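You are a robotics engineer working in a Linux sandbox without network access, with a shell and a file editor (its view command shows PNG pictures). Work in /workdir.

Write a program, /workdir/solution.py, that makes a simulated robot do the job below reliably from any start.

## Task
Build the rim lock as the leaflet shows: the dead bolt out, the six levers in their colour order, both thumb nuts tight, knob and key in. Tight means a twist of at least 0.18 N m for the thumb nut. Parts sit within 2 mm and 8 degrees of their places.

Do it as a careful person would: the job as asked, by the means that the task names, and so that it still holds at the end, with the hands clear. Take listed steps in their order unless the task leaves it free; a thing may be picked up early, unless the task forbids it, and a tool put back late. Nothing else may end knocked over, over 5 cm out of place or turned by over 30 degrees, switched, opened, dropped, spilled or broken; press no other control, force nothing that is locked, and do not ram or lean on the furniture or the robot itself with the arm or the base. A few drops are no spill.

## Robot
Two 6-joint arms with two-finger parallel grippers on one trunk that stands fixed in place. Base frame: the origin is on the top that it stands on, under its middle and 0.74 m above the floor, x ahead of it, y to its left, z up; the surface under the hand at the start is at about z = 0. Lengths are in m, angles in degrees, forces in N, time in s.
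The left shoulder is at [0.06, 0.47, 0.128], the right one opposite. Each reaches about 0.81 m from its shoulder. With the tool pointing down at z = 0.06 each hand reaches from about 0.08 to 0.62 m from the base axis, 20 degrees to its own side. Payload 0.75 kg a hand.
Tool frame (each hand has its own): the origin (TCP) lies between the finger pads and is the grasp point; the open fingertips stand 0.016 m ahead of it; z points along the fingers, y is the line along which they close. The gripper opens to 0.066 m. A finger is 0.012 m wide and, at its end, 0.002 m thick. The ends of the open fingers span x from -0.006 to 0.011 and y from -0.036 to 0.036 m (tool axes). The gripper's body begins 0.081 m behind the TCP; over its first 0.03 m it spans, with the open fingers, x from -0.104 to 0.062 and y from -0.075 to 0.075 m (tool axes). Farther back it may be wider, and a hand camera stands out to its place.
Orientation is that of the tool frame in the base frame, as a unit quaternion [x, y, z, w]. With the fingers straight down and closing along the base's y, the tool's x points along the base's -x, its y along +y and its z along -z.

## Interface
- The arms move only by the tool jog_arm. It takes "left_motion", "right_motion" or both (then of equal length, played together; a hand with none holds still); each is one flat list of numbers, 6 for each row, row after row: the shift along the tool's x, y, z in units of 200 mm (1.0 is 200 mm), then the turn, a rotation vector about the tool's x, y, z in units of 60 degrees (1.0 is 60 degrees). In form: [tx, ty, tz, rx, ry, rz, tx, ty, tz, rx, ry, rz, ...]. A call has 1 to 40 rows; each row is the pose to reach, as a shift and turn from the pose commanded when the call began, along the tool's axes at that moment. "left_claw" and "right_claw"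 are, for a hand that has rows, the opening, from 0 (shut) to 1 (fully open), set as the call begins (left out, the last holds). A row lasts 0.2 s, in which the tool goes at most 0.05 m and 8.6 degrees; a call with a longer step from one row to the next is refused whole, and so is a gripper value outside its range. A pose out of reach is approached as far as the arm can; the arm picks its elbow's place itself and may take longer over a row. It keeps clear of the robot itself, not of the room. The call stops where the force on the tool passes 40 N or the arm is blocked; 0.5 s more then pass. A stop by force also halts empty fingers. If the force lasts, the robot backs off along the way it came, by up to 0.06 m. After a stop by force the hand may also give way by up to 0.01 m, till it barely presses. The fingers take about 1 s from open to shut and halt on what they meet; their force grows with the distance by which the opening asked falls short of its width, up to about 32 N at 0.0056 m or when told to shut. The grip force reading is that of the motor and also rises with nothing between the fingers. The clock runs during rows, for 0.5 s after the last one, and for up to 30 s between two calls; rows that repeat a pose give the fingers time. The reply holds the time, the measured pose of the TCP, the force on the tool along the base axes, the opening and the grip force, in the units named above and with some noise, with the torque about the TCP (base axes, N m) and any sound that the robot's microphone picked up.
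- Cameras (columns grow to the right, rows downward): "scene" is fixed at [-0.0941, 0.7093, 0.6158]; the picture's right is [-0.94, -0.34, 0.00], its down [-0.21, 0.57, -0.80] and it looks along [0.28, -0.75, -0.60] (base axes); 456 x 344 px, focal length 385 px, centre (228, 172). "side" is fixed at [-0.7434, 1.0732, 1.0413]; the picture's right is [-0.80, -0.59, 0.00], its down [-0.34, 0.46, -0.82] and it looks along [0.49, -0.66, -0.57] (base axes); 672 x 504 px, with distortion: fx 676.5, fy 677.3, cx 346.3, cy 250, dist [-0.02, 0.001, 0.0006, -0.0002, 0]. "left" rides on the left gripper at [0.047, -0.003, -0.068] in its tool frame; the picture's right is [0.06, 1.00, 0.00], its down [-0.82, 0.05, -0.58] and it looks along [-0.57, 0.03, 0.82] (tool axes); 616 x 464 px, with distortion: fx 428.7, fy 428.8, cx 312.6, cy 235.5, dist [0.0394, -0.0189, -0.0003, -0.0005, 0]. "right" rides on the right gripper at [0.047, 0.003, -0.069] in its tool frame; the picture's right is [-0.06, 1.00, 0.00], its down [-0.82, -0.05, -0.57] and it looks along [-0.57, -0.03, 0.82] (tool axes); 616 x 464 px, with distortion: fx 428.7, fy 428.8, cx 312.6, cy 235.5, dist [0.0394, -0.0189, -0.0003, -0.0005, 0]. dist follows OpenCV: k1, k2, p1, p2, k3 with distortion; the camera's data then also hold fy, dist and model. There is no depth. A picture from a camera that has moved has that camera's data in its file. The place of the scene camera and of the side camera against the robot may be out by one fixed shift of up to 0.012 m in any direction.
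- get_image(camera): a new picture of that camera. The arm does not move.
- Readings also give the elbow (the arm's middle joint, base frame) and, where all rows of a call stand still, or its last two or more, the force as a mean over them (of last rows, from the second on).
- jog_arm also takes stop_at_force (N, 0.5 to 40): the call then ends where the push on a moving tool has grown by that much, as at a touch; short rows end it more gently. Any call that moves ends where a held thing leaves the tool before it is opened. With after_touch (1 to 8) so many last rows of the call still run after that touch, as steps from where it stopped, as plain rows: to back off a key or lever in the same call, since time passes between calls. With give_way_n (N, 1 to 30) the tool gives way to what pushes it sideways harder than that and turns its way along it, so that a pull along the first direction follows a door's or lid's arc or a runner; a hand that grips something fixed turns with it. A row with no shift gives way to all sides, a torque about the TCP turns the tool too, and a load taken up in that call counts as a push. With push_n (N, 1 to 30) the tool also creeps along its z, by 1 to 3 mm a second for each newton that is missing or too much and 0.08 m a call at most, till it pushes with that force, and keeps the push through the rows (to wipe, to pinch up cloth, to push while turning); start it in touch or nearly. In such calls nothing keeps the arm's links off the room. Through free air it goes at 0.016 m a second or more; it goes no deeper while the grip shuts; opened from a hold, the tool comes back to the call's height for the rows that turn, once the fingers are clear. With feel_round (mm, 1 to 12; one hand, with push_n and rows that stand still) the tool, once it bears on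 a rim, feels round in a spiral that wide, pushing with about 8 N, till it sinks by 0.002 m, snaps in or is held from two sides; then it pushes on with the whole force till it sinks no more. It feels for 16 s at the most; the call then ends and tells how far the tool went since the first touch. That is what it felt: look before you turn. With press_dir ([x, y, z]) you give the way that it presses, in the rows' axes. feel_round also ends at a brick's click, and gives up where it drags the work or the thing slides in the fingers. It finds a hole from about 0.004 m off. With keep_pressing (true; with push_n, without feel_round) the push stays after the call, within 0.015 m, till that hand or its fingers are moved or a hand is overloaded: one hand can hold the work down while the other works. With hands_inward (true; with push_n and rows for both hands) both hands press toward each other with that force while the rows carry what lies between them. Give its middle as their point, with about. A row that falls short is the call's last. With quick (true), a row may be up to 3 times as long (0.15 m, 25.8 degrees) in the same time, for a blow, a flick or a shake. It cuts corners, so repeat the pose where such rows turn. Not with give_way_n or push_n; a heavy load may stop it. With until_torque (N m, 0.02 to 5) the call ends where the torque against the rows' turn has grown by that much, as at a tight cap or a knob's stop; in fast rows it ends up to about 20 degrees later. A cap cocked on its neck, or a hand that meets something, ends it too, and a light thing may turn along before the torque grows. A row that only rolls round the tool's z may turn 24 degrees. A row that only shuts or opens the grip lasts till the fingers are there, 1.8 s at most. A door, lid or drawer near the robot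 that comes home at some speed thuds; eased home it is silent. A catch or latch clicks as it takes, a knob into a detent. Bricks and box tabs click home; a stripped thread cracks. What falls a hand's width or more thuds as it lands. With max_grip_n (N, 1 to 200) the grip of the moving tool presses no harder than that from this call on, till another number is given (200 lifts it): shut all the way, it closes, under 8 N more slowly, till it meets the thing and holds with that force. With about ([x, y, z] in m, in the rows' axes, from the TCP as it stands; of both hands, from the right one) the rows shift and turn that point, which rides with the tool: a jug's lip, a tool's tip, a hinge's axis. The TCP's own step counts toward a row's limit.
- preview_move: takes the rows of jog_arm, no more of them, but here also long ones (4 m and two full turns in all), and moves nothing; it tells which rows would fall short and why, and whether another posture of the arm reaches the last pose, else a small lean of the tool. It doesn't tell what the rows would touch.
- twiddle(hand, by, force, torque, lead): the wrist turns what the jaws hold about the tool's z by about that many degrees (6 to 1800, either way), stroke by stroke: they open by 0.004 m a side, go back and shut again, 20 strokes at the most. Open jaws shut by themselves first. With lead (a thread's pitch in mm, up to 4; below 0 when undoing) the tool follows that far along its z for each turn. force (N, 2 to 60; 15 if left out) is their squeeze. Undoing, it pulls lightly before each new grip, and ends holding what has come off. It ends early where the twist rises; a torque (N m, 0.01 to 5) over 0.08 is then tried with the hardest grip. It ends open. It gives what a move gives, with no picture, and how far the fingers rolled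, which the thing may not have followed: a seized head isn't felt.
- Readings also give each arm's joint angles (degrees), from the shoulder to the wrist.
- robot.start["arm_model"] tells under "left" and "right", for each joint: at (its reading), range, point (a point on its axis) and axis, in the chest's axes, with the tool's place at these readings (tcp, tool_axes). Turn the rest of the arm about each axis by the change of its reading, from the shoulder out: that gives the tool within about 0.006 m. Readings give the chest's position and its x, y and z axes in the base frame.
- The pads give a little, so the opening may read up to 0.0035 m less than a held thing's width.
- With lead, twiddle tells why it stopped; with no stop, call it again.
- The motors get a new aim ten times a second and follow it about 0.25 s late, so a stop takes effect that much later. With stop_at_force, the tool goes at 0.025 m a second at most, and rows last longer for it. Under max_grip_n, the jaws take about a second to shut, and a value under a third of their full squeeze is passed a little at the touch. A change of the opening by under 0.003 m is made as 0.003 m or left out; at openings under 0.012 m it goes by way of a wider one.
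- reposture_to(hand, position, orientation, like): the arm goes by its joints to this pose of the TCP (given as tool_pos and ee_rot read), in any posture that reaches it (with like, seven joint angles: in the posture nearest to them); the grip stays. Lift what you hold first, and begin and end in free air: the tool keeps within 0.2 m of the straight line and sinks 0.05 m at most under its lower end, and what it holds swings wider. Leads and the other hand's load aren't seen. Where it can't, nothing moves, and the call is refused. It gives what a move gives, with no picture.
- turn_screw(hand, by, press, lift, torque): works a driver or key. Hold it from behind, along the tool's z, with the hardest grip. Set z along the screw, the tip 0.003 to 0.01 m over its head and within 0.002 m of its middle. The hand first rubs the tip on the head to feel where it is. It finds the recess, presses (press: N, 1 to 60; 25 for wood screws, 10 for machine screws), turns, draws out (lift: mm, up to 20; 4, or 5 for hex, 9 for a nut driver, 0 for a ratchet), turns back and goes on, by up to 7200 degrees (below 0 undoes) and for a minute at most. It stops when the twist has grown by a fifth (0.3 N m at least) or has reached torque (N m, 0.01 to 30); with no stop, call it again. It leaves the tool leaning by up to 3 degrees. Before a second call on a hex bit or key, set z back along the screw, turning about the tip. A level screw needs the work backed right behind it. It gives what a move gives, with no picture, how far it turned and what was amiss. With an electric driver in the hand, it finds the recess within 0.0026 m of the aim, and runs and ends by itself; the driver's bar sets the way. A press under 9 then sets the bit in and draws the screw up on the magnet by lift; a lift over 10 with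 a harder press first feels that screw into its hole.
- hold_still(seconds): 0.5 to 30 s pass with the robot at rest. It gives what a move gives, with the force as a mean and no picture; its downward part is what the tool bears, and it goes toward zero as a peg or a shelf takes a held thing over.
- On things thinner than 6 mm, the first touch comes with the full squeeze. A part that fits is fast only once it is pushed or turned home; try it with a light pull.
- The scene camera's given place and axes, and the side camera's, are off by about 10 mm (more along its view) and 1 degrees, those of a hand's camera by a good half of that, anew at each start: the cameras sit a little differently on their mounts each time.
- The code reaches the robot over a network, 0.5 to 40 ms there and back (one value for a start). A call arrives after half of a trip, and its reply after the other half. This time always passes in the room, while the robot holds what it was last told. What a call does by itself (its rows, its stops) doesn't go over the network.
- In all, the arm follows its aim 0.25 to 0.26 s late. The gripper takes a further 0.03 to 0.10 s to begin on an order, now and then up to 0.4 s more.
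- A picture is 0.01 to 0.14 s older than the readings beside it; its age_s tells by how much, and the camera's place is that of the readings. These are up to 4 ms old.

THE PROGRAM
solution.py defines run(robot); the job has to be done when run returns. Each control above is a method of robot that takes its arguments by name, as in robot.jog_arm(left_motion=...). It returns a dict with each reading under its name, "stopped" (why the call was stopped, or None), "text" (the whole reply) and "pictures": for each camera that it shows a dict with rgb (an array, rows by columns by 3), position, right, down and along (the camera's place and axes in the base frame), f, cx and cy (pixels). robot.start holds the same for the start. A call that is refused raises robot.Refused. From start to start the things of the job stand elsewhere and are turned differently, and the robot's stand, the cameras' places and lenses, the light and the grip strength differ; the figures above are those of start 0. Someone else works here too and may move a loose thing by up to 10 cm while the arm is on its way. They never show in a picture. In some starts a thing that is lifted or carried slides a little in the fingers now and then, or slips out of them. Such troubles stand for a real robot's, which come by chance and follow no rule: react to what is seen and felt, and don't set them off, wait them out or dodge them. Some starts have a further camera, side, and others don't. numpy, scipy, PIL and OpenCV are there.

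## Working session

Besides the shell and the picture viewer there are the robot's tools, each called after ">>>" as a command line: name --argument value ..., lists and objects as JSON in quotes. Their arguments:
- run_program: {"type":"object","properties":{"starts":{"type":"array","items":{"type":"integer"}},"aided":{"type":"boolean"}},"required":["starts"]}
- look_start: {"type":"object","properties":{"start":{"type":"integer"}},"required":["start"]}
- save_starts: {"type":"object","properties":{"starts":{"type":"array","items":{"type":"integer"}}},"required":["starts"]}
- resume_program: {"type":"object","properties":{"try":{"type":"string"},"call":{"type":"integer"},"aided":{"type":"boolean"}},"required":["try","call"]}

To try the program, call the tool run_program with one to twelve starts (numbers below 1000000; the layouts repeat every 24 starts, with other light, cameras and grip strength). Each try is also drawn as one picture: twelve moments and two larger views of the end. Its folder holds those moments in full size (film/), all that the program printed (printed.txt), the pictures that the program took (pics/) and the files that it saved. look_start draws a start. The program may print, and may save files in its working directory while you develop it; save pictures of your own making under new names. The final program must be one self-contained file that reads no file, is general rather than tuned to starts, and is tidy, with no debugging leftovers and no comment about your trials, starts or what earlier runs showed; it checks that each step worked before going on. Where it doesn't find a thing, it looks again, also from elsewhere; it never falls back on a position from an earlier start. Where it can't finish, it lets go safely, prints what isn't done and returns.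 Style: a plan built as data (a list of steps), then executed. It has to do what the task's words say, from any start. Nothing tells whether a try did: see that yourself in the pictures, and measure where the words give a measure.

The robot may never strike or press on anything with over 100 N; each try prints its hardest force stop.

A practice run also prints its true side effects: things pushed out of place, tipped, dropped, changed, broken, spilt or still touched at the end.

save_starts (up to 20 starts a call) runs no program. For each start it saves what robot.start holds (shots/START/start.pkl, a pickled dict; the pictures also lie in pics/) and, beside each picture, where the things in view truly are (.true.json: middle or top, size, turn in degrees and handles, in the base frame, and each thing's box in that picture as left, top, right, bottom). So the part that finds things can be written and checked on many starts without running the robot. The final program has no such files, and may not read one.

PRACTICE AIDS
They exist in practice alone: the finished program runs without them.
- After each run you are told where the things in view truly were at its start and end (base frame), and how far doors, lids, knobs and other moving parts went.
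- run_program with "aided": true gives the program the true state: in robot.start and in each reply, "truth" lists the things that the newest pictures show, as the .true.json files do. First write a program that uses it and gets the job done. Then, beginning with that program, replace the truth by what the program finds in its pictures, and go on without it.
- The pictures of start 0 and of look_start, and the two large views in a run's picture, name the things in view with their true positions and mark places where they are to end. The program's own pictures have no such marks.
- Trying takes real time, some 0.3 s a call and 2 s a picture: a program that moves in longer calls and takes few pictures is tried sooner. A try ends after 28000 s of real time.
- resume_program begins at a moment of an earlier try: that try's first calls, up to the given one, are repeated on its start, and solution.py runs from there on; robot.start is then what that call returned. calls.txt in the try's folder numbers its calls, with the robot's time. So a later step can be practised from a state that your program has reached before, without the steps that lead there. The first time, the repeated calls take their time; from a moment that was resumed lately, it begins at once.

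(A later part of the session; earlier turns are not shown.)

```bash
cd /workdir && sed -n '/==== step 13/,/==== step 14/p' runs/025_start16/log.txt | cut -c1-150 | awk '!/  lower/ || NR%3==0' | head -120
```

```text
==== step 13 follower call 121 cpu 37 real 239
[124 p39] inspect follower 1 False False
[127 p40] inspect follower 2 0.76 [  33.67  354.53    2.92    0.03   -0.09 -178.98]
[127 p40] move None
[127 p40] aside ('left', np.float64(7.5), 30.5, 0, 22.5, 0, 40, 32)
[131 p41] follower 0.79 227 [ 0.22 -0.08  0.56 -0.11 -0.05  0.13]
[134 p41] before grip [-0.17 -0.47 -0.38 -0.17 -1.31 -0.23] 0 [-0.1  2.1  1.1]
[136 p41] after grip [ 0.25 -0.51 -0.41 -0.21 -1.2  -0.27] 14.9
[138 p42] in hand 0.82 0.86 0.82 99 [ 0.15  0.03 -0.26  0.38 -0.21  0.11]
[138 p42] set down [267.89  -2.09   3.23   7.    -4.06 -29.68] 8.0 0 33.41
[148 p43] inspect follower 1 False False
[151 p44] inspect follower 2 0.77 [266.35  -2.61   2.29  -0.15   0.02 -28.47]
[151 p44] move ('left', np.float64(0.3), 30.5, 0, 22.5, 0, 0, 0)
[151 p44] - None
[154 p45] follower 0.78 222 [-0.25  0.05 -0.17 -0.1   0.05 -0.03]
[157 p45] before grip [-0.08 -0.76 -0.52  0.07  0.16 -0.14] 0 [-0.1 -1.2  0.1]
[159 p45] after grip [-0.06 -0.79 -0.5   0.08  0.17 -0.14] 14.6
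   call 161 jog_arm stopped in row 18 (left hand): the held thing left the tool; the commanded pose is now the measured one stopped in row 18 (left ha
[162 p45] SNAG the arm was stopped: stopped in row 18 (left hand): the held thing left the tool; the commanded pose is now the measured one
[167 p46] case 0.65 1224 [ 0.    0.02  0.06  0.09 -0.11  0.  ]
[167 p46] follower 0.32 164 [-1.59 -0.18 -0.25 -2.07 -3.3   1.22]
[169 p47] inspect follower 1 False False
[173 p48] inspect follower 2 0.72 [134.17  58.46  19.89  75.95 -54.63 -47.73]
[173 p48] move None
[173 p48] aside ('right', np.float64(42.1), 21.5, 0, 22.5, 0, 10, 0)
[177 p49] follower 0.75 192 [-0.83  0.24  0.47  0.2   0.15 -0.29]
[181 p49] before grip [ 0.02  0.13 -0.    0.59  0.01  0.29] 0 [ 0.7  1.7 -0.1]
[183 p49] after grip [-0.4  -0.2   0.05  0.65 -0.06  0.26] 14.9
[185 p50] in hand 0.74 0.74 0.74 130 [ 0.09  0.1   0.19 -0.89  0.3  -0.45]
[185 p50] set down [268.53   9.7   10.8   89.59 -11.61  11.58] 90.14 0 0.37
[189 p50]   lower 0 [ 0.14  1.01  0.51 -0.19  0.28  0.09] [2.5 2.3 3.3]
[194 p51] inspect follower 1 False False
[197 p52] inspect follower 2 0.71 [271.44   9.5    8.04  89.91  -3.58   3.37]
[197 p52] move None
[197 p52] aside ('right', np.float64(8.0), 30.5, 0, 22.5, 0, 40, 42)
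[202 p53] follower 0.81 188 [-2.48 -1.18 -0.14 -0.01  0.01  0.03]
[205 p53] before grip [ 0.85  0.04  0.52 -0.99 -0.24  0.29] 0 [ 0.6 -0.3 -0.9]
[207 p53] after grip [-0.23 -0.14  0.54 -0.91 -0.51  0.37] 14.9
[209 p54] in hand 0.84 0.84 0.84 108 [-0.15 -0.31  0.04 -0.23 -0.13  0.26]
[209 p54] set down [ 262.07   -2.24    3.23    4.05   -9.42 -136.21] 8.0 0 42.64
[220 p55] inspect follower 1 False False
[223 p56] inspect follower 2 0.6 [260.59  -2.96   1.96  -0.4   -0.07 130.21]
[223 p56] move ('right', np.float64(0.3), 30.5, 0, 22.5, 0, 0, 0)
[223 p56] - None
[226 p57] follower 0.57 224 [-0.07 -0.01 -0.56  0.03  0.16  0.41]
[229 p57] before grip [ 0.15  0.25  0.38  0.06  0.14 -0.16] 0 [-0.5  0.6  1. ]
[231 p57] after grip [ 0.18  0.06  0.77  0.07  0.12 -0.15] 14.6
[234 p58] in hand 0.53 0.55 0.53 147 [-0.29  0.04 -0.05 -0.68  0.14  0.02]
[234 p58] case 0.62 490 [ 0.03  0.64  0.4   0.24 -0.21  0.23]
[234 p58] latch 0.68 222 [-0.3  -0.    0.01 -0.13  0.16 -0.41]
[236 p58] over [  1.48  -1.26 -20.67  -0.25   0.11   0.78] 0 22
[238 p58]   lower 0 [ -0.21  -0.3  -16.98  -0.22   0.3    0.06] [0.8 1.2 0.6]
[241 p58]   lower 0 [-0.35 -0.69 -5.67 -0.3   0.56  0.11] [-0.3  3.7  4.7]
[245 p58]   lower 2 [-1.34  0.12 -5.61 -0.12  0.38  0.22] [-1.3 -1.8  3.4]
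[251 p59] in hand 0.59 0.6 0.59 142 [ 0.02 -0.08  0.04  0.64 -4.25  0.46]
[251 p59] case 0.63 484 [ 0.15 -0.06  0.04  0.04 -0.06  0.01]
[251 p59] latch 0.67 260 [-0.   -0.03  0.01 -0.06  0.1  -0.02]
[252 p59] over [  0.43  -0.68 -21.04   1.02  -0.92   1.23] 0 22
[255 p59]   lower 0 [  0.87   0.39 -11.65   1.12  -0.5   -0.05] [ 0.1  2.8 -0.5]
[258 p59]   lower 0 [ 0.14  0.25 -5.62  1.09 -0.15  0.05] [ 0.4 -4.2  3.3]
[262 p59]   lower 0 [-0.33 -2.56 -4.78  1.24  0.34  0.2 ] [-2.2 -6.3  6.9]
[267 p59]   lower 3 [-1.34 -1.83 -4.65  2.35  0.06  0.18] [-0.8 -3.3  3.4]
[271 p60] in hand 0.59 0.54 0.59 130 [ 0.02 -0.03 -0.1   0.2  -6.7   1.21]
[271 p60] case 0.65 442 [-0.05  0.06 -0.12  0.03 -0.03 -0.08]
[271 p60] latch 0.51 227 [ 0.75 -0.01 -0.01  0.04  0.06  0.28]
[273 p61] in hand 0.64 0.64 0.64 128 [-0.03  0.03  0.02 -0.07 -0.09  1.32]
[273 p61] case 0.61 414 [-0.21  0.08 -0.02  0.16 -0.25 -0.05]
[273 p61] latch 0.45 233 [ 0.   -0.09  0.02  0.08  0.07  0.19]
[274 p61] over [  1.05  -0.97 -20.04   0.27  -0.89   0.64] 0 22
[275 p61]   lower 0 [  1.38  -0.   -15.08   0.36  -0.54  -0.16] [ 1.1  3.1 -1. ]
[278 p61]   lower 0 [ 1.12  0.02 -5.76  0.42 -0.22 -0.39] [-0.7 -5.7  3. ]
[282 p61]   lower 2 [-0.73 -0.43 -5.26  0.44  0.11  0.47] [ 0.5 -2.4  2.9]
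[286 p61]   lower 1 [-0.56 -1.48 -5.    0.63  0.65  0.15] [-1.1 -3.7  6.3]
[292 p61]   lower 4 [-0.82 -2.26 -3.43  1.4  -0.13  0.26] [-1.2 -2.7  2.6]
[294 p62] in hand 0.48 0.52 0.85 76 [ -0.09  -0.05  -0.47   0.11 -16.66   2.66]
[294 p62] case 0.64 460 [-0.04  0.1   0.19  0.08 -0.16  0.01]
[294 p62] latch 0.45 229 [ 0.77  0.53 -0.01  0.01  0.05 -0.28]
[296 p63] in hand 0.95 0.96 0.95 77 [ 0.17  0.05 -0.16 -0.26  1.39  0.27]
[296 p63] case 0.73 221 [-0.43  0.51 -0.47  0.01  0.07 -0.03]
[296 p63] latch 0.35 28 [ 0.61 -0.66 -0.02 -0.   -0.    0.24]
[297 p63] over [  0.79  -0.12 -19.8   -1.21  -0.82  -0.08] 0 22
[299 p63]   lower 1 [  1.2    0.08 -16.08  -1.24  -0.6   -0.51] [ 0.  -0.7 -1.1]
[302 p63]   lower 0 [ -0.19   0.65 -12.49  -1.04  -0.02  -0.31] [0.6 1.6 0.3]
[305 p63]   lower 1 [-0.75  0.93 -8.1  -1.51  0.89  1.14] [2.1 1.7 6. ]
[310 p63]   lower 0 [-0.62  0.42 -6.94 -0.15  0.99  1.33] [-0.2 -4.   3.7]
[315 p63]   lower 3 [-0.97 -0.86 -6.56 -0.49  0.8   2.14] [0.1 2.  7.9]
[319 p64] in hand 0.84 0.82 0.84 79 [ 0.26  0.01 -0.4  -0.27 -4.29  0.47]
[319 p64] set down [267.47   2.69   3.22  -7.45  -3.37  41.21] 8.0 0 22.29
[324 p64]   lower 0 [ 0.35  0.47  1.31 -0.18  0.16  2.02] [1.  1.6 5.3]
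[327 p64] SNAG the follower does not go in
[333 p65] inspect follower 1 False False
[336 p66] inspect follower 2 0.75 [266.58   3.78   1.69  -0.02   0.15 129.23]
[336 p66] move ('right', np.float64(0.3), 30.5, 0, 22.5, 0, 0, 0)
[336 p66] - None
[339 p67] follower 0.73 225 [-0.21 -0.31 -0.77 -0.06  0.05  0.14]
[343 p67] before grip [-0.35 -0.48 -0.01  0.1  -0.09  0.26] 0 [ 2.2  3.5 -0.3]
[345 p67] after grip [ 0.51 -1.17 -0.14  0.28  0.11  0.23] 14.6
[348 p68] in hand 0.79 0.79 0.79 143 [ 0.16 -0.08  0.22  0.28  0.57 -0.07]
[348 p68] case 0.62 447 [ 0.35 -0.33  0.2   0.19 -0.27  0.17]
[348 p68] latch 0.54 211 [ 0.86  0.21  0.03 -0.02  0.03 -0.28]
[351 p68] over [  0.21  -0.44 -20.4    0.16  -1.09   0.74] 0 22
[354 p68]   lower 1 [ -0.54   0.42 -15.46   0.17  -0.14  -0.01] [-1.   2.7  0.8]
[357 p68]   lower 1 [ 0.48  0.3  -9.02  0.17  0.18 -0.  ] [ 0.1  3.7 -0.4]
[360 p68]   lower 1 [-0.34 -0.69 -6.14 -0.03  0.18  0.03] [ 0.5 -1.9  5.2]
[366 p68]   lower 4 [ 1.63  0.78 -4.26  0.41  0.06  0.61] [-1.1 -2.9 -0.6]
[369 p68]   lower 1 [-0.62 -0.16 -2.46  0.37  0.31  0.1 ] [ 0.7 -0.3  8. ]
[375 p69] case 0.6 594 [-0.19 -0.17 -0.06 -0.03 -0.06 -0.13]
[375 p69] follower 0.83 191 [-0.31 -0.08 -0.24 -0.05  0.27 -1.86]
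[375 p69] seated [-0.27  0.05 -0.23 -0.05  0.27 -1.86] 0.99
  truth knob follower [0.088, 0.014, 0.021] 89.0 0
==== step 14 latch call 375 cpu 84 real 795
```

```bash
cd /workdir && for r in 021 022 023 024; do python3 dev/sm.py $r | cut -c1-260; done; cat dev/sm.py; cat src/52_view.py src/20_picture.py
```

```text
021_start0 11g2s5 12 13s1a1 14<arm was stopped: stopped in row 6 (right han> 15s1 16g4s10 END |  cpu 53 real 1092
022_start0 0s1 1 2 3 4 5 6 7 8 9s3 10g2s6 11 12 13<thumb nut does not sit right> |  cpu 91 real 2083
022_start1 0s1 1 2 3 4 5 6 7 8 9s3 10 11g2s3 12 13s3<nut does not show between fingers><there is no way to take thumb nut> |  cpu 86 real 1275
022_start4 0s1 1 2 3 4 5 6 7<there is no way to take key bush><there is no way to take key bush><there is no way to take key bush><there is no way to take key bush><there is no way to take key bush><there is no way to take key bush> |  cpu 53 real 575
022_start6 0s1 1 2 3 4 5 6 7 8 9<latch sat badly in fingers> 10 11<there is no way to take follower><there is no way to take follower><there is no way to take follower><there is no way to take follower><there is no way to take follower><there is no way to take
022_start13 0 1 2<slipped> |  cpu 55 real 414
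022_start16 0 1 2 3 4 5 6 7 8 9<arm was stopped: stopped in row 8 (left hand> |  cpu 147 real 858
023_start4 0 1 2 3 4 5 6 7 8a1 9 10s2 11 12 13g2s4 14 15 16 17 18 19g2s7 20 |  cpu 114 real 3040
023_start16 0 1 2 3 4 5 6 7 8 9 10<arm was stopped: stopped in row 8 (left hand> 11 12 13<there is no way to take follower><there is no way to take follower><there is no way to take follower><there is no way to take follower><there is no way to take follower><
024_start3  |  71
024_start16  |  72
# sm.py RUN [start...] : one line per step
import sys,glob,re
for d in sorted(glob.glob(f'/workdir/runs/{sys.argv[1]}_start*'),key=lambda d:int(d.split('start')[-1])):
    if len(sys.argv)>2 and d.split('start')[-1] not in sys.argv[2:]: continue
    try: L=open(d+'/log.txt').read()
    except OSError: print(d,'no log');continue
    parts=L.split('==== step ');out=[]
    for p in parts[1:]:
        h=p.split('\n')[0].split();k=h[0]
        if h[1]=='call': out.append('END');continue
        goes=p.count('] over ');st=len(re.findall(r' lower [234]',p));asd=p.count('] aside (');sn=re.findall(r'SNAG (.*)',p)
        out.append(k+(f'g{goes}' if goes>1 else '')+(f's{st}' if st else '')+(f'a{asd}' if asd else '')+''.join(f'<{re.sub("the |[a-z]+ lever ","",x)[:44]}>' for x in sn))
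    tb=L[L.find('Traceback'):].strip().split('\n') if 'Traceback' in L else []
    print(d.split('/')[-1],' '.join(out),'|',(tb[-2][:150] if len(tb)>1 else ''),re.sub(r'\.\d+','',L.strip().split('\n')[-1])[:80])
# ---------------------------------------------------------------- views

class View(Picture):
    """A picture from a hand's camera, with the posture in which it was taken."""

    def __init__(self, shot, arm):
        super().__init__(shot)
        self.arm, self.q, self.fix, self.width = arm, arm.q, arm.fix, round(arm.width, 1)

    @property
    def camera(self):
        return self.fix @ self.arm.chain(self.q)[-1] @ self.arm.camera

    def blockers(self, things, margin=-0.1):
        """The fingers and the things, as far as they are in this picture."""
        found, back = [(fingers_bulk(self.width), inv(self.arm.camera), 1.5)], inv(self.camera)
        for thing in things:
            pixels = self.project(apply(back @ thing.place, thing.shape.hull))
            if np.all(pixels.max(axis=0) > 0) and np.all(pixels.min(axis=0) < self.size):
                found.append((thing.shape, back @ thing.place, margin))
        return found

    def ground(self, pixels, height=0.0):
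        """Where the rays through the pixels meet a level plane."""
        camera = self.camera
        rays = self.rays(pixels) @ camera[:3, :3].T
        return camera[:3, 3] + rays * ((height - camera[2, 3]) / np.minimum(rays[..., 2:], -0.05))

    def locate(self, shape, guess, cov, blockers):
        """The best fit of a shape near a guessed place in the room; its place is given in the camera."""
        prior = inv(self.camera) @ guess
        doubt = np.sqrt(cov.diagonal()[:3].max()) * self.focal[0] / max(np.linalg.norm(prior[:3, 3]), 60)
        starts = [prior]
        if doubt > 2:
            starts += [place for _, place in self.slide(shape, prior, 2 * int(min(1.5 * doubt, 30)), blockers, 3)]
        fits = [self.fit(shape, start, cov, blockers, 6 if doubt < 12 else 12, prior) for start in starts]

        def merit(fit):
            away = to_step(inv(prior) @ fit.place)
            return fit.score - 0.002 * away @ np.linalg.solve(cov, away)
        return max(fits, key=merit)

    def observe(self, shape, guess, cov, blockers):
        """The place of a shape and its covariance once this picture is taken in, and the fit behind them."""
        fit = self.locate(shape, guess, cov, blockers)
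        eye = inv(fit.place)[:3, 3] - shape.hull.mean(axis=0)
        # a slight error in a shape's size makes a large one in its distance
        ray = np.r_[eye, 0, 0, 0] * shape.vague / np.linalg.norm(np.ptp(shape.hull, axis=0))
        damping = np.linalg.inv(np.eye(6) + fit.info @ np.outer(ray, ray))
        pull = fit.pull + fit.info @ to_step(inv(guess) @ self.camera @ fit.place)
        cov = np.linalg.inv(np.linalg.inv(cov) + damping @ fit.info)
        return guess @ from_step(cov @ damping @ pull), cov, fit

    def shows(self, shape, place, blockers):
        """How much of the near side of a shape at this place is in sight."""
        place = inv(self.camera) @ place
        if np.linalg.norm(place[:3, 3]) > SIGHT:
            return 0.0
        index, along = shape.seen_from(inv(place)[:3, 3], most=120)
        return self.clear(apply(place, shape.points(index, along)), blockers).sum() / max(len(index), 1)

    def tint(self, points):
        """Redness, blueness and brightness, as logarithms, of what shows within the outline of points in the room."""
        outline = cv2.convexHull(self.project(apply(inv(self.camera), points)).clip(-1e4, 1e4).astype(np.int32))
        mask = cv2.fillConvexPoly(np.zeros(self.rgb.shape[:2], np.uint8), outline, 1) > 0
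        r, g, b = np.log(self.rgb[mask] + 6).T if mask.any() else np.zeros((3, 1))
        return np.median([r - g, b - g, g], axis=1)

    def spots(self, things, supports):
        """Where unexplained edges run in several directions, on the table or the supports, as (strength, pixel)."""
        pixels = np.stack(np.meshgrid(*(np.arange(1.5, n, 4) for n in self.size)), axis=-1)
        seen = apply(inv(self.camera), self.ground(pixels, 3.0)).reshape(-1, 3)
        free = self.clear(seen, self.blockers([t for t in things if t not in supports], 2.5))
        free = (free & (np.linalg.norm(seen, axis=1) < SIGHT)).reshape(pixels.shape[:2]).astype(np.uint8)
        free = cv2.resize(cv2.erode(free, None), self.size, interpolation=cv2.INTER_NEAREST)
        for thing in supports:
            place = inv(self.camera) @ thing.place
            edges = thing.shape.edges[np.unique(self.visible(thing.shape, place, self.blockers(supports))[0])]
            for ends in apply(place, edges[:, :2]):
                if ends[:, 2].min() > 20:
                    cv2.line(free, *self.project(ends).astype(int).tolist(), 0, 6)
        xx, xy, yy = (np.sum(self.slopes[i] * self.slopes[j], axis=2) for i, j in ((0, 0), (0, 1), (1, 1)))
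        tensor = np.dstack([xx, xy, yy]) * (free / (xx + yy + (6 * self.faint) ** 2))[..., None]
        found = []
        for sigma in (7, 18):
            xx, xy, yy = cv2.split(cv2.GaussianBlur(tensor, (0, 0), sigma))
            lesser = sigma * (xx + yy - np.hypot(xx - yy, 2 * xy))
            peaks = np.argwhere((lesser > 0.7) & (lesser >= cv2.dilate(lesser, np.ones((3 * sigma,) * 2))))
            found += [(lesser[y, x], np.array([x, y], float)) for y, x in peaks]
        found.sort(key=lambda spot: -spot[0])
        return [spot for k, spot in enumerate(found) if all(np.linalg.norm(spot[1] - other) > 18 for _, other in found[:k])]

    def share(self, shape, fit):
        """How much of the shape's near side this picture shows."""
        return fit.count / max(len(shape.seen_from(inv(fit.place)[:3, 3])[0]), 1)

    def hunt(self, shape, places, reach, cell, cov, things, tries=4):
        """The best fit of a shape that lies like one of the places, anywhere within reach of them."""
        centre = np.mean([apply(place, shape.hull).mean(axis=0) for place in places], axis=0)
        size = np.linalg.norm(np.ptp(shape.hull, axis=0)) / 2
        chart, blockers = Chart([self], centre, reach + 1.2 * size, cell, things), self.blockers(things)
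        matches = chart.sweep(shape, places, reach, keep=1)[:tries]
        pixels = 3 * cell * self.focal[0] / np.linalg.norm(centre - chart.eye)
        fits = [self.fit(shape, inv(self.camera) @ place, cov, blockers, max(6, 2 * pixels)) for _, place in matches]
        return max(fits, key=lambda fit: fit.score * min(1, self.share(shape, fit) / 0.6))


# ---------------------------------------------------------------- pictures

class Fit:
    """A pose in the camera, what the picture alone says about it, and how well the edges matched."""

    def __init__(self, place, info=np.zeros((6, 6)), pull=np.zeros(6), score=0.0, count=0):
        self.place, self.info, self.pull, self.score, self.count = place, info, pull, score, count
        self.evidence = count * (score - 0.25)


class Picture:
    """An undistorted picture in which edge models are found."""

    def __init__(self, shot):
        self.focal = np.array([shot["f"], shot.get("fy", shot["f"])])
        self.centre = np.array([shot["cx"], shot["cy"]])
        self.size = shot["rgb"].shape[1::-1]
        lens = np.array([[self.focal[0], 0, self.centre[0]], [0, self.focal[1], self.centre[1]], [0, 0, 1]])
        maps = cv2.initUndistortRectifyMap(lens, np.array(shot.get("dist", np.zeros(5)), float), None, lens,
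                                           self.size, cv2.CV_32FC1)
        raw = cv2.remap(shot["rgb"].astype(np.float32), *maps, cv2.INTER_CUBIC, borderMode=cv2.BORDER_REPLICATE)
        self.rgb = cv2.GaussianBlur(np.clip(raw, 0, 255), (0, 0), 0.8)
        self.slopes = [cv2.Scharr(self.rgb, cv2.CV_32F, *d) / 32 for d in ((1, 0), (0, 1))]
        level = cv2.GaussianBlur(self.rgb.mean(axis=2), (0, 0), 2)
        self.grain = float(np.percentile(np.linalg.norm(self.slopes[0], axis=2), 35))
        self.faint = (0.5 + 1.6 * self.grain + 0.02 * level).astype(np.float32)
        axes = np.c_[shot["right"], shot["down"], shot["along"]]
        self.given = pose(Rotation.from_matrix(axes).as_matrix(), np.array(shot["position"]) * 1000)

    def project(self, points):
        return points[..., :2] / np.maximum(points[..., 2:], 1e-3) * self.focal + self.centre

    def rays(self, pixels):
        flat = (np.asarray(pixels, float) - self.centre) / self.focal
        return np.concatenate([flat, np.ones_like(flat[..., :1])], axis=-1)

    def inside(self, pixels, border=4):
        return np.all((pixels > border) & (pixels < np.array(self.size) - 1 - border), axis=-1)

    @staticmethod
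    def read(layer, pixels):
        pixels = pixels.astype(np.float32)
        return cv2.remap(layer, pixels[..., 0], pixels[..., 1], cv2.INTER_LINEAR, borderMode=cv2.BORDER_REPLICATE)

    def clear(self, seen, blockers):
        """Which points, given in the camera, are in the picture and behind no blocker: (shape, place, margin)."""
        keep = (seen[:, 2] > 20) & self.inside(self.project(seen))
        for other, where, margin in blockers:
            k = np.flatnonzero(keep)
            keep[k] = ~other.hides(inv(where)[:3, 3], apply(inv(where), seen[k]), margin)
        return keep

    def visible(self, shape, place, blockers=()):
        index, along = shape.seen_from(inv(place)[:3, 3])
        keep = self.clear(apply(place, shape.points(index, along)), blockers)
        return index[keep], along[keep]

    def outline(self, shape, place, index, along):
        """Pixels of edge samples, and the edges' normals there."""
        points = shape.points(index, along)
        pixels = self.project(apply(place, points))
        ahead = self.project(apply(place, points + 0.1 * unit(shape.edges[index, 1] - shape.edges[index, 0])))
        return points, pixels, unit(ahead - pixels)[:, ::-1] * [1, -1]

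    def across(self, pixels, normals):
        """Slope across edges with these normals, and how sure it is (0 to 1) that one runs there."""
        gx, gy = (self.read(s, pixels) for s in self.slopes)
        nx, ny = normals[:, None, :1], normals[:, None, 1:]
        slope = np.linalg.norm(gx * nx + gy * ny, axis=-1)
        clean = np.maximum(slope - 1.2 * np.linalg.norm(gy * nx - gx * ny, axis=-1), 0) ** 2
        return slope, clean / (clean + self.read(self.faint, pixels) ** 2)

    def edges_near(self, pixels, normals, reach):
        """For each sample the offsets of the edges found along its normal, and their weights."""
        offsets = np.arange(-int(reach) - 1, int(reach) + 2, dtype=float)
        slope, sure = self.across(pixels[:, None] + offsets[None, :, None] * normals[:, None], normals)
        a, b, c = slope[:, :-2], slope[:, 1:-1], slope[:, 2:]
        peak = (b > a) & (b >= c)
        fine = np.where(peak, 0.5 * (a - c) / np.minimum(a - 2 * b + c, -1e-6), 0)
        return offsets[1:-1] + fine, peak * sure[:, 1:-1]

    def rates(self, place, points, normals):
        """How many pixels each sample moves along its normal for a step of the shape in its own axes."""
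        seen = apply(place, points)
        scaled = normals * self.focal / seen[:, 2:]
        g = np.c_[scaled, -np.sum(scaled * seen[:, :2], axis=1) / seen[:, 2]] @ place[:3, :3]
        return np.c_[g, np.radians(np.cross(points, g))]

    def fit(self, shape, start, cov, blockers=(), reach=6.0, prior=None):
        """Pulls the shape onto the edges within reach pixels, held to the prior pose by cov."""
        stiff, prior = np.linalg.inv(cov), start if prior is None else prior
        place, index = start, None
        for width in [w for w in (16, 9, 5, 2.5) if w < reach] + [1.4, 0.8]:
            if index is None or width > 2:
                index, along = self.visible(shape, place, blockers)
            if len(index) < 8:
                return Fit(start)
            points, pixels, normals = self.outline(shape, place, index, along)
            offsets, sure = self.edges_near(pixels, normals, 2.5 * width + 1)
            rates, rows = self.rates(place, points, normals), np.arange(len(index))
            # the samples of one edge err together, and so count for less than their number
            share = 1 / (0.25 + 0.03 * np.bincount(index)[index]) / max(1.0, (width / 2) ** 2)
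            away, step = to_step(inv(prior) @ place), np.zeros(6)
            for _ in range(5):
                miss = offsets - (rates @ step)[:, None]
                weights = sure / (1 + (miss / width) ** 2) ** 2
                best = weights.argmax(axis=1)
                w = weights[rows, best] * share
                info = rates.T @ (rates * w[:, None])
                step = np.linalg.solve(info + stiff, rates.T @ (w * offsets[rows, best]) - stiff @ away)
            place = place @ from_step(step)
        miss = offsets[rows, best] - rates @ step
        score = np.mean(sure[rows, best] * np.exp(-0.5 * (miss / 0.9) ** 2))
        return Fit(place, info, rates.T @ (w * miss), float(score), len(index))

    def slide(self, shape, place, reach, blockers=(), keep=1):
        """The best places of the shape when it is shifted across the view by up to reach pixels."""
        index, along = self.visible(shape, place, blockers)
        if len(index) < 8:
            return []
        pick = np.linspace(0, len(index) - 1, min(len(index), 260)).astype(int)
        points, pixels, normals = self.outline(shape, place, index[pick], along[pick])
        steps = np.arange(-reach, reach + 1, 2.0)
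        shifts = np.stack(np.meshgrid(steps, steps), axis=-1).reshape(-1, 2)
        score = self.across(pixels[:, None] + shifts[None], normals)[1].mean(axis=0).reshape(len(steps), -1)
        peaks = np.flatnonzero(score >= cv2.dilate(score, np.ones((5, 5), np.uint8)))
        depth = apply(place, points)[:, 2].mean()
        return [(score.flat[k], at(*(shifts[k] / self.focal * depth), 0) @ place)
                for k in peaks[np.argsort(-score.flat[peaks])[:keep]]]
```

```bash
cd /workdir && sed -n '/==== step 19/,/==== step 20/p' runs/025_start6/log.txt | cut -c1-150 | awk '!/  lower/ || NR%2==0'; sed -n '/==== step 19/,/==== step 20/p' runs/025_start8/log.txt | cut -c1-150 | awk '!/  lower/ || NR%2==0'
```

```text
==== step 19 key call 309 cpu 75 real 575
[309 p70] move ('right', np.float64(0.4), 18.1, 0, 10.1, 0, 0, 0)
[309 p70] - None
[312 p71] key 0.72 160 [ 0.26 -0.04  1.05 -0.03  0.01  0.13]
[315 p71] before grip [ 0.02 -0.63  0.26  0.08 -0.01  0.04] 0 [1.  2.9 0.6]
[317 p71] after grip [ 0.37 -0.86  0.14  0.15  0.05  0.03] 3.5
[320 p72] in hand 0.73 0.7 0.73 112 [ 0.1   0.04 -0.56  0.38 -2.4   0.19]
[320 p72] case 0.67 189 [ 0.03  0.26  0.09  0.07 -0.11  0.1 ]
[320 p72] cover 0.82 159 [ 0.29 -0.19 -0.02  0.03 -0.01 -0.46]
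[322 p72] over [ -0.54  -0.56 -18.27  -1.99   0.55   0.08] 0 10
[324 p72]   lower 0 [  1.42   0.36 -17.24  -1.81   0.33  -0.08] [-1.8 -4.4  2.2]
[327 p72]   lower 2 [  1.93   0.15 -17.43  -2.01   0.43   0.13] [ 0.6 -0.6  4. ]
[331 p72]   lower 4 [  0.56   0.26 -17.15  -2.25   1.04  -0.33] [-0.7 -4.2  2.4]
[333 p73] in hand 0.66 0.68 0.66 127 [ 0.1  -0.   -0.17 -0.42  2.35  0.1 ]
[333 p73] case 0.67 160 [-1.31 -0.38  1.07 -0.16  0.17 -0.62]
[333 p73] cover 0.79 125 [ 0.29  0.2  -0.1  -0.04  0.01  0.49]
[335 p73] over [ -0.36  -0.01 -20.43   1.77   0.21   0.13] 0 10
[337 p73]   lower 0 [  0.38  -0.42 -16.17   1.67  -0.08  -0.05] [ 0.2 -2.3  2.2]
[339 p73]   lower 1 [  0.79  -0.53 -16.17   1.65  -0.18  -0.04] [ 0.  -0.3  4.8]
[343 p73]   lower 3 [  0.73  -0.36 -16.04   2.04  -0.19  -0.05] [-0.1 -2.6  4.4]
[347 p74] in hand 0.69 0.69 0.69 129 [ 0.03  0.03 -0.26  0.01 -0.15 -0.06]
[347 p74] case 0.7 163 [ 0.94  0.53 -0.89  0.12 -0.15  0.55]
[347 p74] cover 0.85 124 [-0.31 -0.18  0.02  0.01 -0.01 -0.45]
[350 p74] over [ -0.06   0.11 -19.3    0.1    0.72   0.1 ] 0 10
[351 p74]   lower 0 [ -0.53  -0.28 -17.1    0.02   0.52   0.13] [0.1 4.3 3.9]
[353 p74]   lower 1 [  0.35  -0.1  -17.26   0.1    0.3   -0.01] [-0.2 -2.6  4.5]
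[357 p74]   lower 3 [  0.78  -0.1  -16.99   0.18   0.22  -0.14] [-0.8 -1.4  5.6]
[361 p75] in hand 0.68 0.71 0.68 139 [ 0.04 -0.02 -0.28 -0.12 -0.08  0.15]
[361 p75] case 0.68 168 [ 0.09 -0.16 -0.41 -0.04  0.02  0.01]
[361 p75] cover 0.83 137 [ 0.04 -0.    0.03  0.    0.   -0.06]
[362 p75] over [  0.52  -0.4  -21.38  -0.12   0.3    0.21] 0 10
[363 p75]   lower 0 [  0.21  -0.29 -19.72  -0.06   0.46  -0.06] [-0.4 -0.6  0.9]
[365 p75]   lower 0 [  0.39  -0.24 -17.5   -0.     0.42  -0.03] [0.9 3.4 5.4]
[368 p75]   lower 2 [  0.38  -0.3  -17.52   0.11   0.41  -0.34] [-0.2 -1.4  5.2]
[372 p75]   lower 4 [ -0.42   0.69 -15.42   0.25   0.18  -0.29] [-0.2  2.3 -0.2]
[374 p75]   lower 0 [-0.15  0.5  -5.83  0.13  0.07 -0.2 ] [0.7 3.1 0.3]
[376 p75]   lower 0 [-0.57  0.57 -1.86  0.2   0.32 -0.09] [-1.7 -3.9  3.5]
[380 p76] case 0.68 278 [ 0.47  0.34  0.09  0.04 -0.1  -0.18]
[380 p76] key 0.55 112 [ 0.87 -0.37  0.53  0.25 -0.45  0.24]
[380 p76] seated [ 0.64 -0.5   0.53  0.25 -0.45  0.24] 1.0
  truth key bush [0.153, -0.008, 0.016] -98.0 0
  truth pipe key [0.153, -0.008, 0.05] -89.0 0
==== step 20 knob call 380 cpu 77 real 913
==== step 19 key call 437 cpu 114 real 783
[437 p85] move ('right', np.float64(0.4), 18.1, 0, 10.1, 0, 0, 0)
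[437 p85] - None
[440 p86] key 0.65 183 [-0.04  0.23  1.11  0.11  0.05 -0.08]
[444 p86] before grip [ 0.03 -0.82 -0.38 -0.27 -0.22 -0.01] 0 [-1.3 -0.9 -0.5]
[446 p86] after grip [ 0.08 -0.95 -0.28 -0.25 -0.18  0.14] 3.6
[449 p87] in hand 0.73 0.75 0.73 147 [ 0.07 -0.06 -0.69  0.65 -0.05 -0.08]
[449 p87] case 0.69 191 [ 0.32 -0.41 -0.17  0.17 -0.15  0.38]
[449 p87] cover 0.86 153 [ 0.57 -0.01 -0.03  0.04 -0.01  0.04]
[450 p87] over [ -0.36  -0.66 -18.19   0.18   0.86   0.23] 0 11
[452 p87]   lower 1 [  0.95  -0.8  -17.51   0.02   0.14   0.12] [0.7 3.  5.8]
[456 p87]   lower 3 [  0.79   1.53 -17.65   0.29   0.45   0.11] [-0.7 -3.8  6.6]
[460 p88] in hand 0.75 0.73 0.75 141 [-0.28 -0.02 -0.02 -0.32 -3.1   0.13]
[460 p88] case 0.69 180 [-0.2   0.11 -0.02  0.02 -0.05  0.08]
[460 p88] cover 0.89 145 [ 0.03  0.01  0.02  0.   -0.   -0.03]
[465 p88] over [  1.01   0.46 -18.95  -2.2   -0.04   0.09] 0 11
[466 p88]   lower 0 [  1.07   0.23 -17.67  -2.28   0.05   0.05] [-0.6 -1.1  1.7]
[468 p88]   lower 1 [  0.58   0.35 -17.66  -2.25   0.16   0.04] [ 0.  -3.3  2.9]
[472 p88]   lower 3 [  0.29   0.42 -17.55  -2.22   0.5    0.  ] [-0.2 -2.6  6. ]
[476 p89] in hand 0.7 0.69 0.7 154 [ 0.03 -0.04 -0.17  0.05 -0.07  0.11]
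[476 p89] case 0.68 177 [ 0.05  0.01 -0.25 -0.1  -0.03 -0.06]
[476 p89] cover 0.87 139 [-0.02 -0.02 -0.   -0.01 -0.01 -0.  ]
[479 p89] over [ -0.82   0.58 -19.     0.02   0.77  -0.12] 0 11
[480 p89]   lower 0 [  0.73  -0.13 -17.86  -0.17   0.02  -0.03] [ 1.   0.8 -0.4]
[482 p89]   lower 1 [ -0.11   0.21 -17.78  -0.13   0.22  -0.05] [-1.2 -3.   4.9]
[486 p89]   lower 3 [  0.59  -0.13 -17.41  -0.1    0.37  -0.16] [ 0.  -3.9  5.5]
[489 p89]   lower 0 [ -0.34  -0.88 -11.13   0.01   0.32   0.04] [-0.7 -2.8  0.8]
[491 p89]   lower 0 [ 0.32 -1.61 -2.18  0.07 -0.07  0.04] [-0.4 -2.6  3.3]
[496 p90] case 0.64 319 [ 0.37 -0.16  1.17 -0.11 -0.33 -0.3 ]
[496 p90] key 0.7 118 [ 0.44 -0.16  0.61  0.39 -0.26  0.93]
[496 p90] seated [ 0.31 -0.36  0.61  0.39 -0.26  0.93] 1.0
  truth key bush [0.153, -0.007, 0.016] -117.0 0
  truth pipe key [0.152, -0.007, 0.05] -89.0 0
==== step 20 knob call 496 cpu 116 real 1037
```

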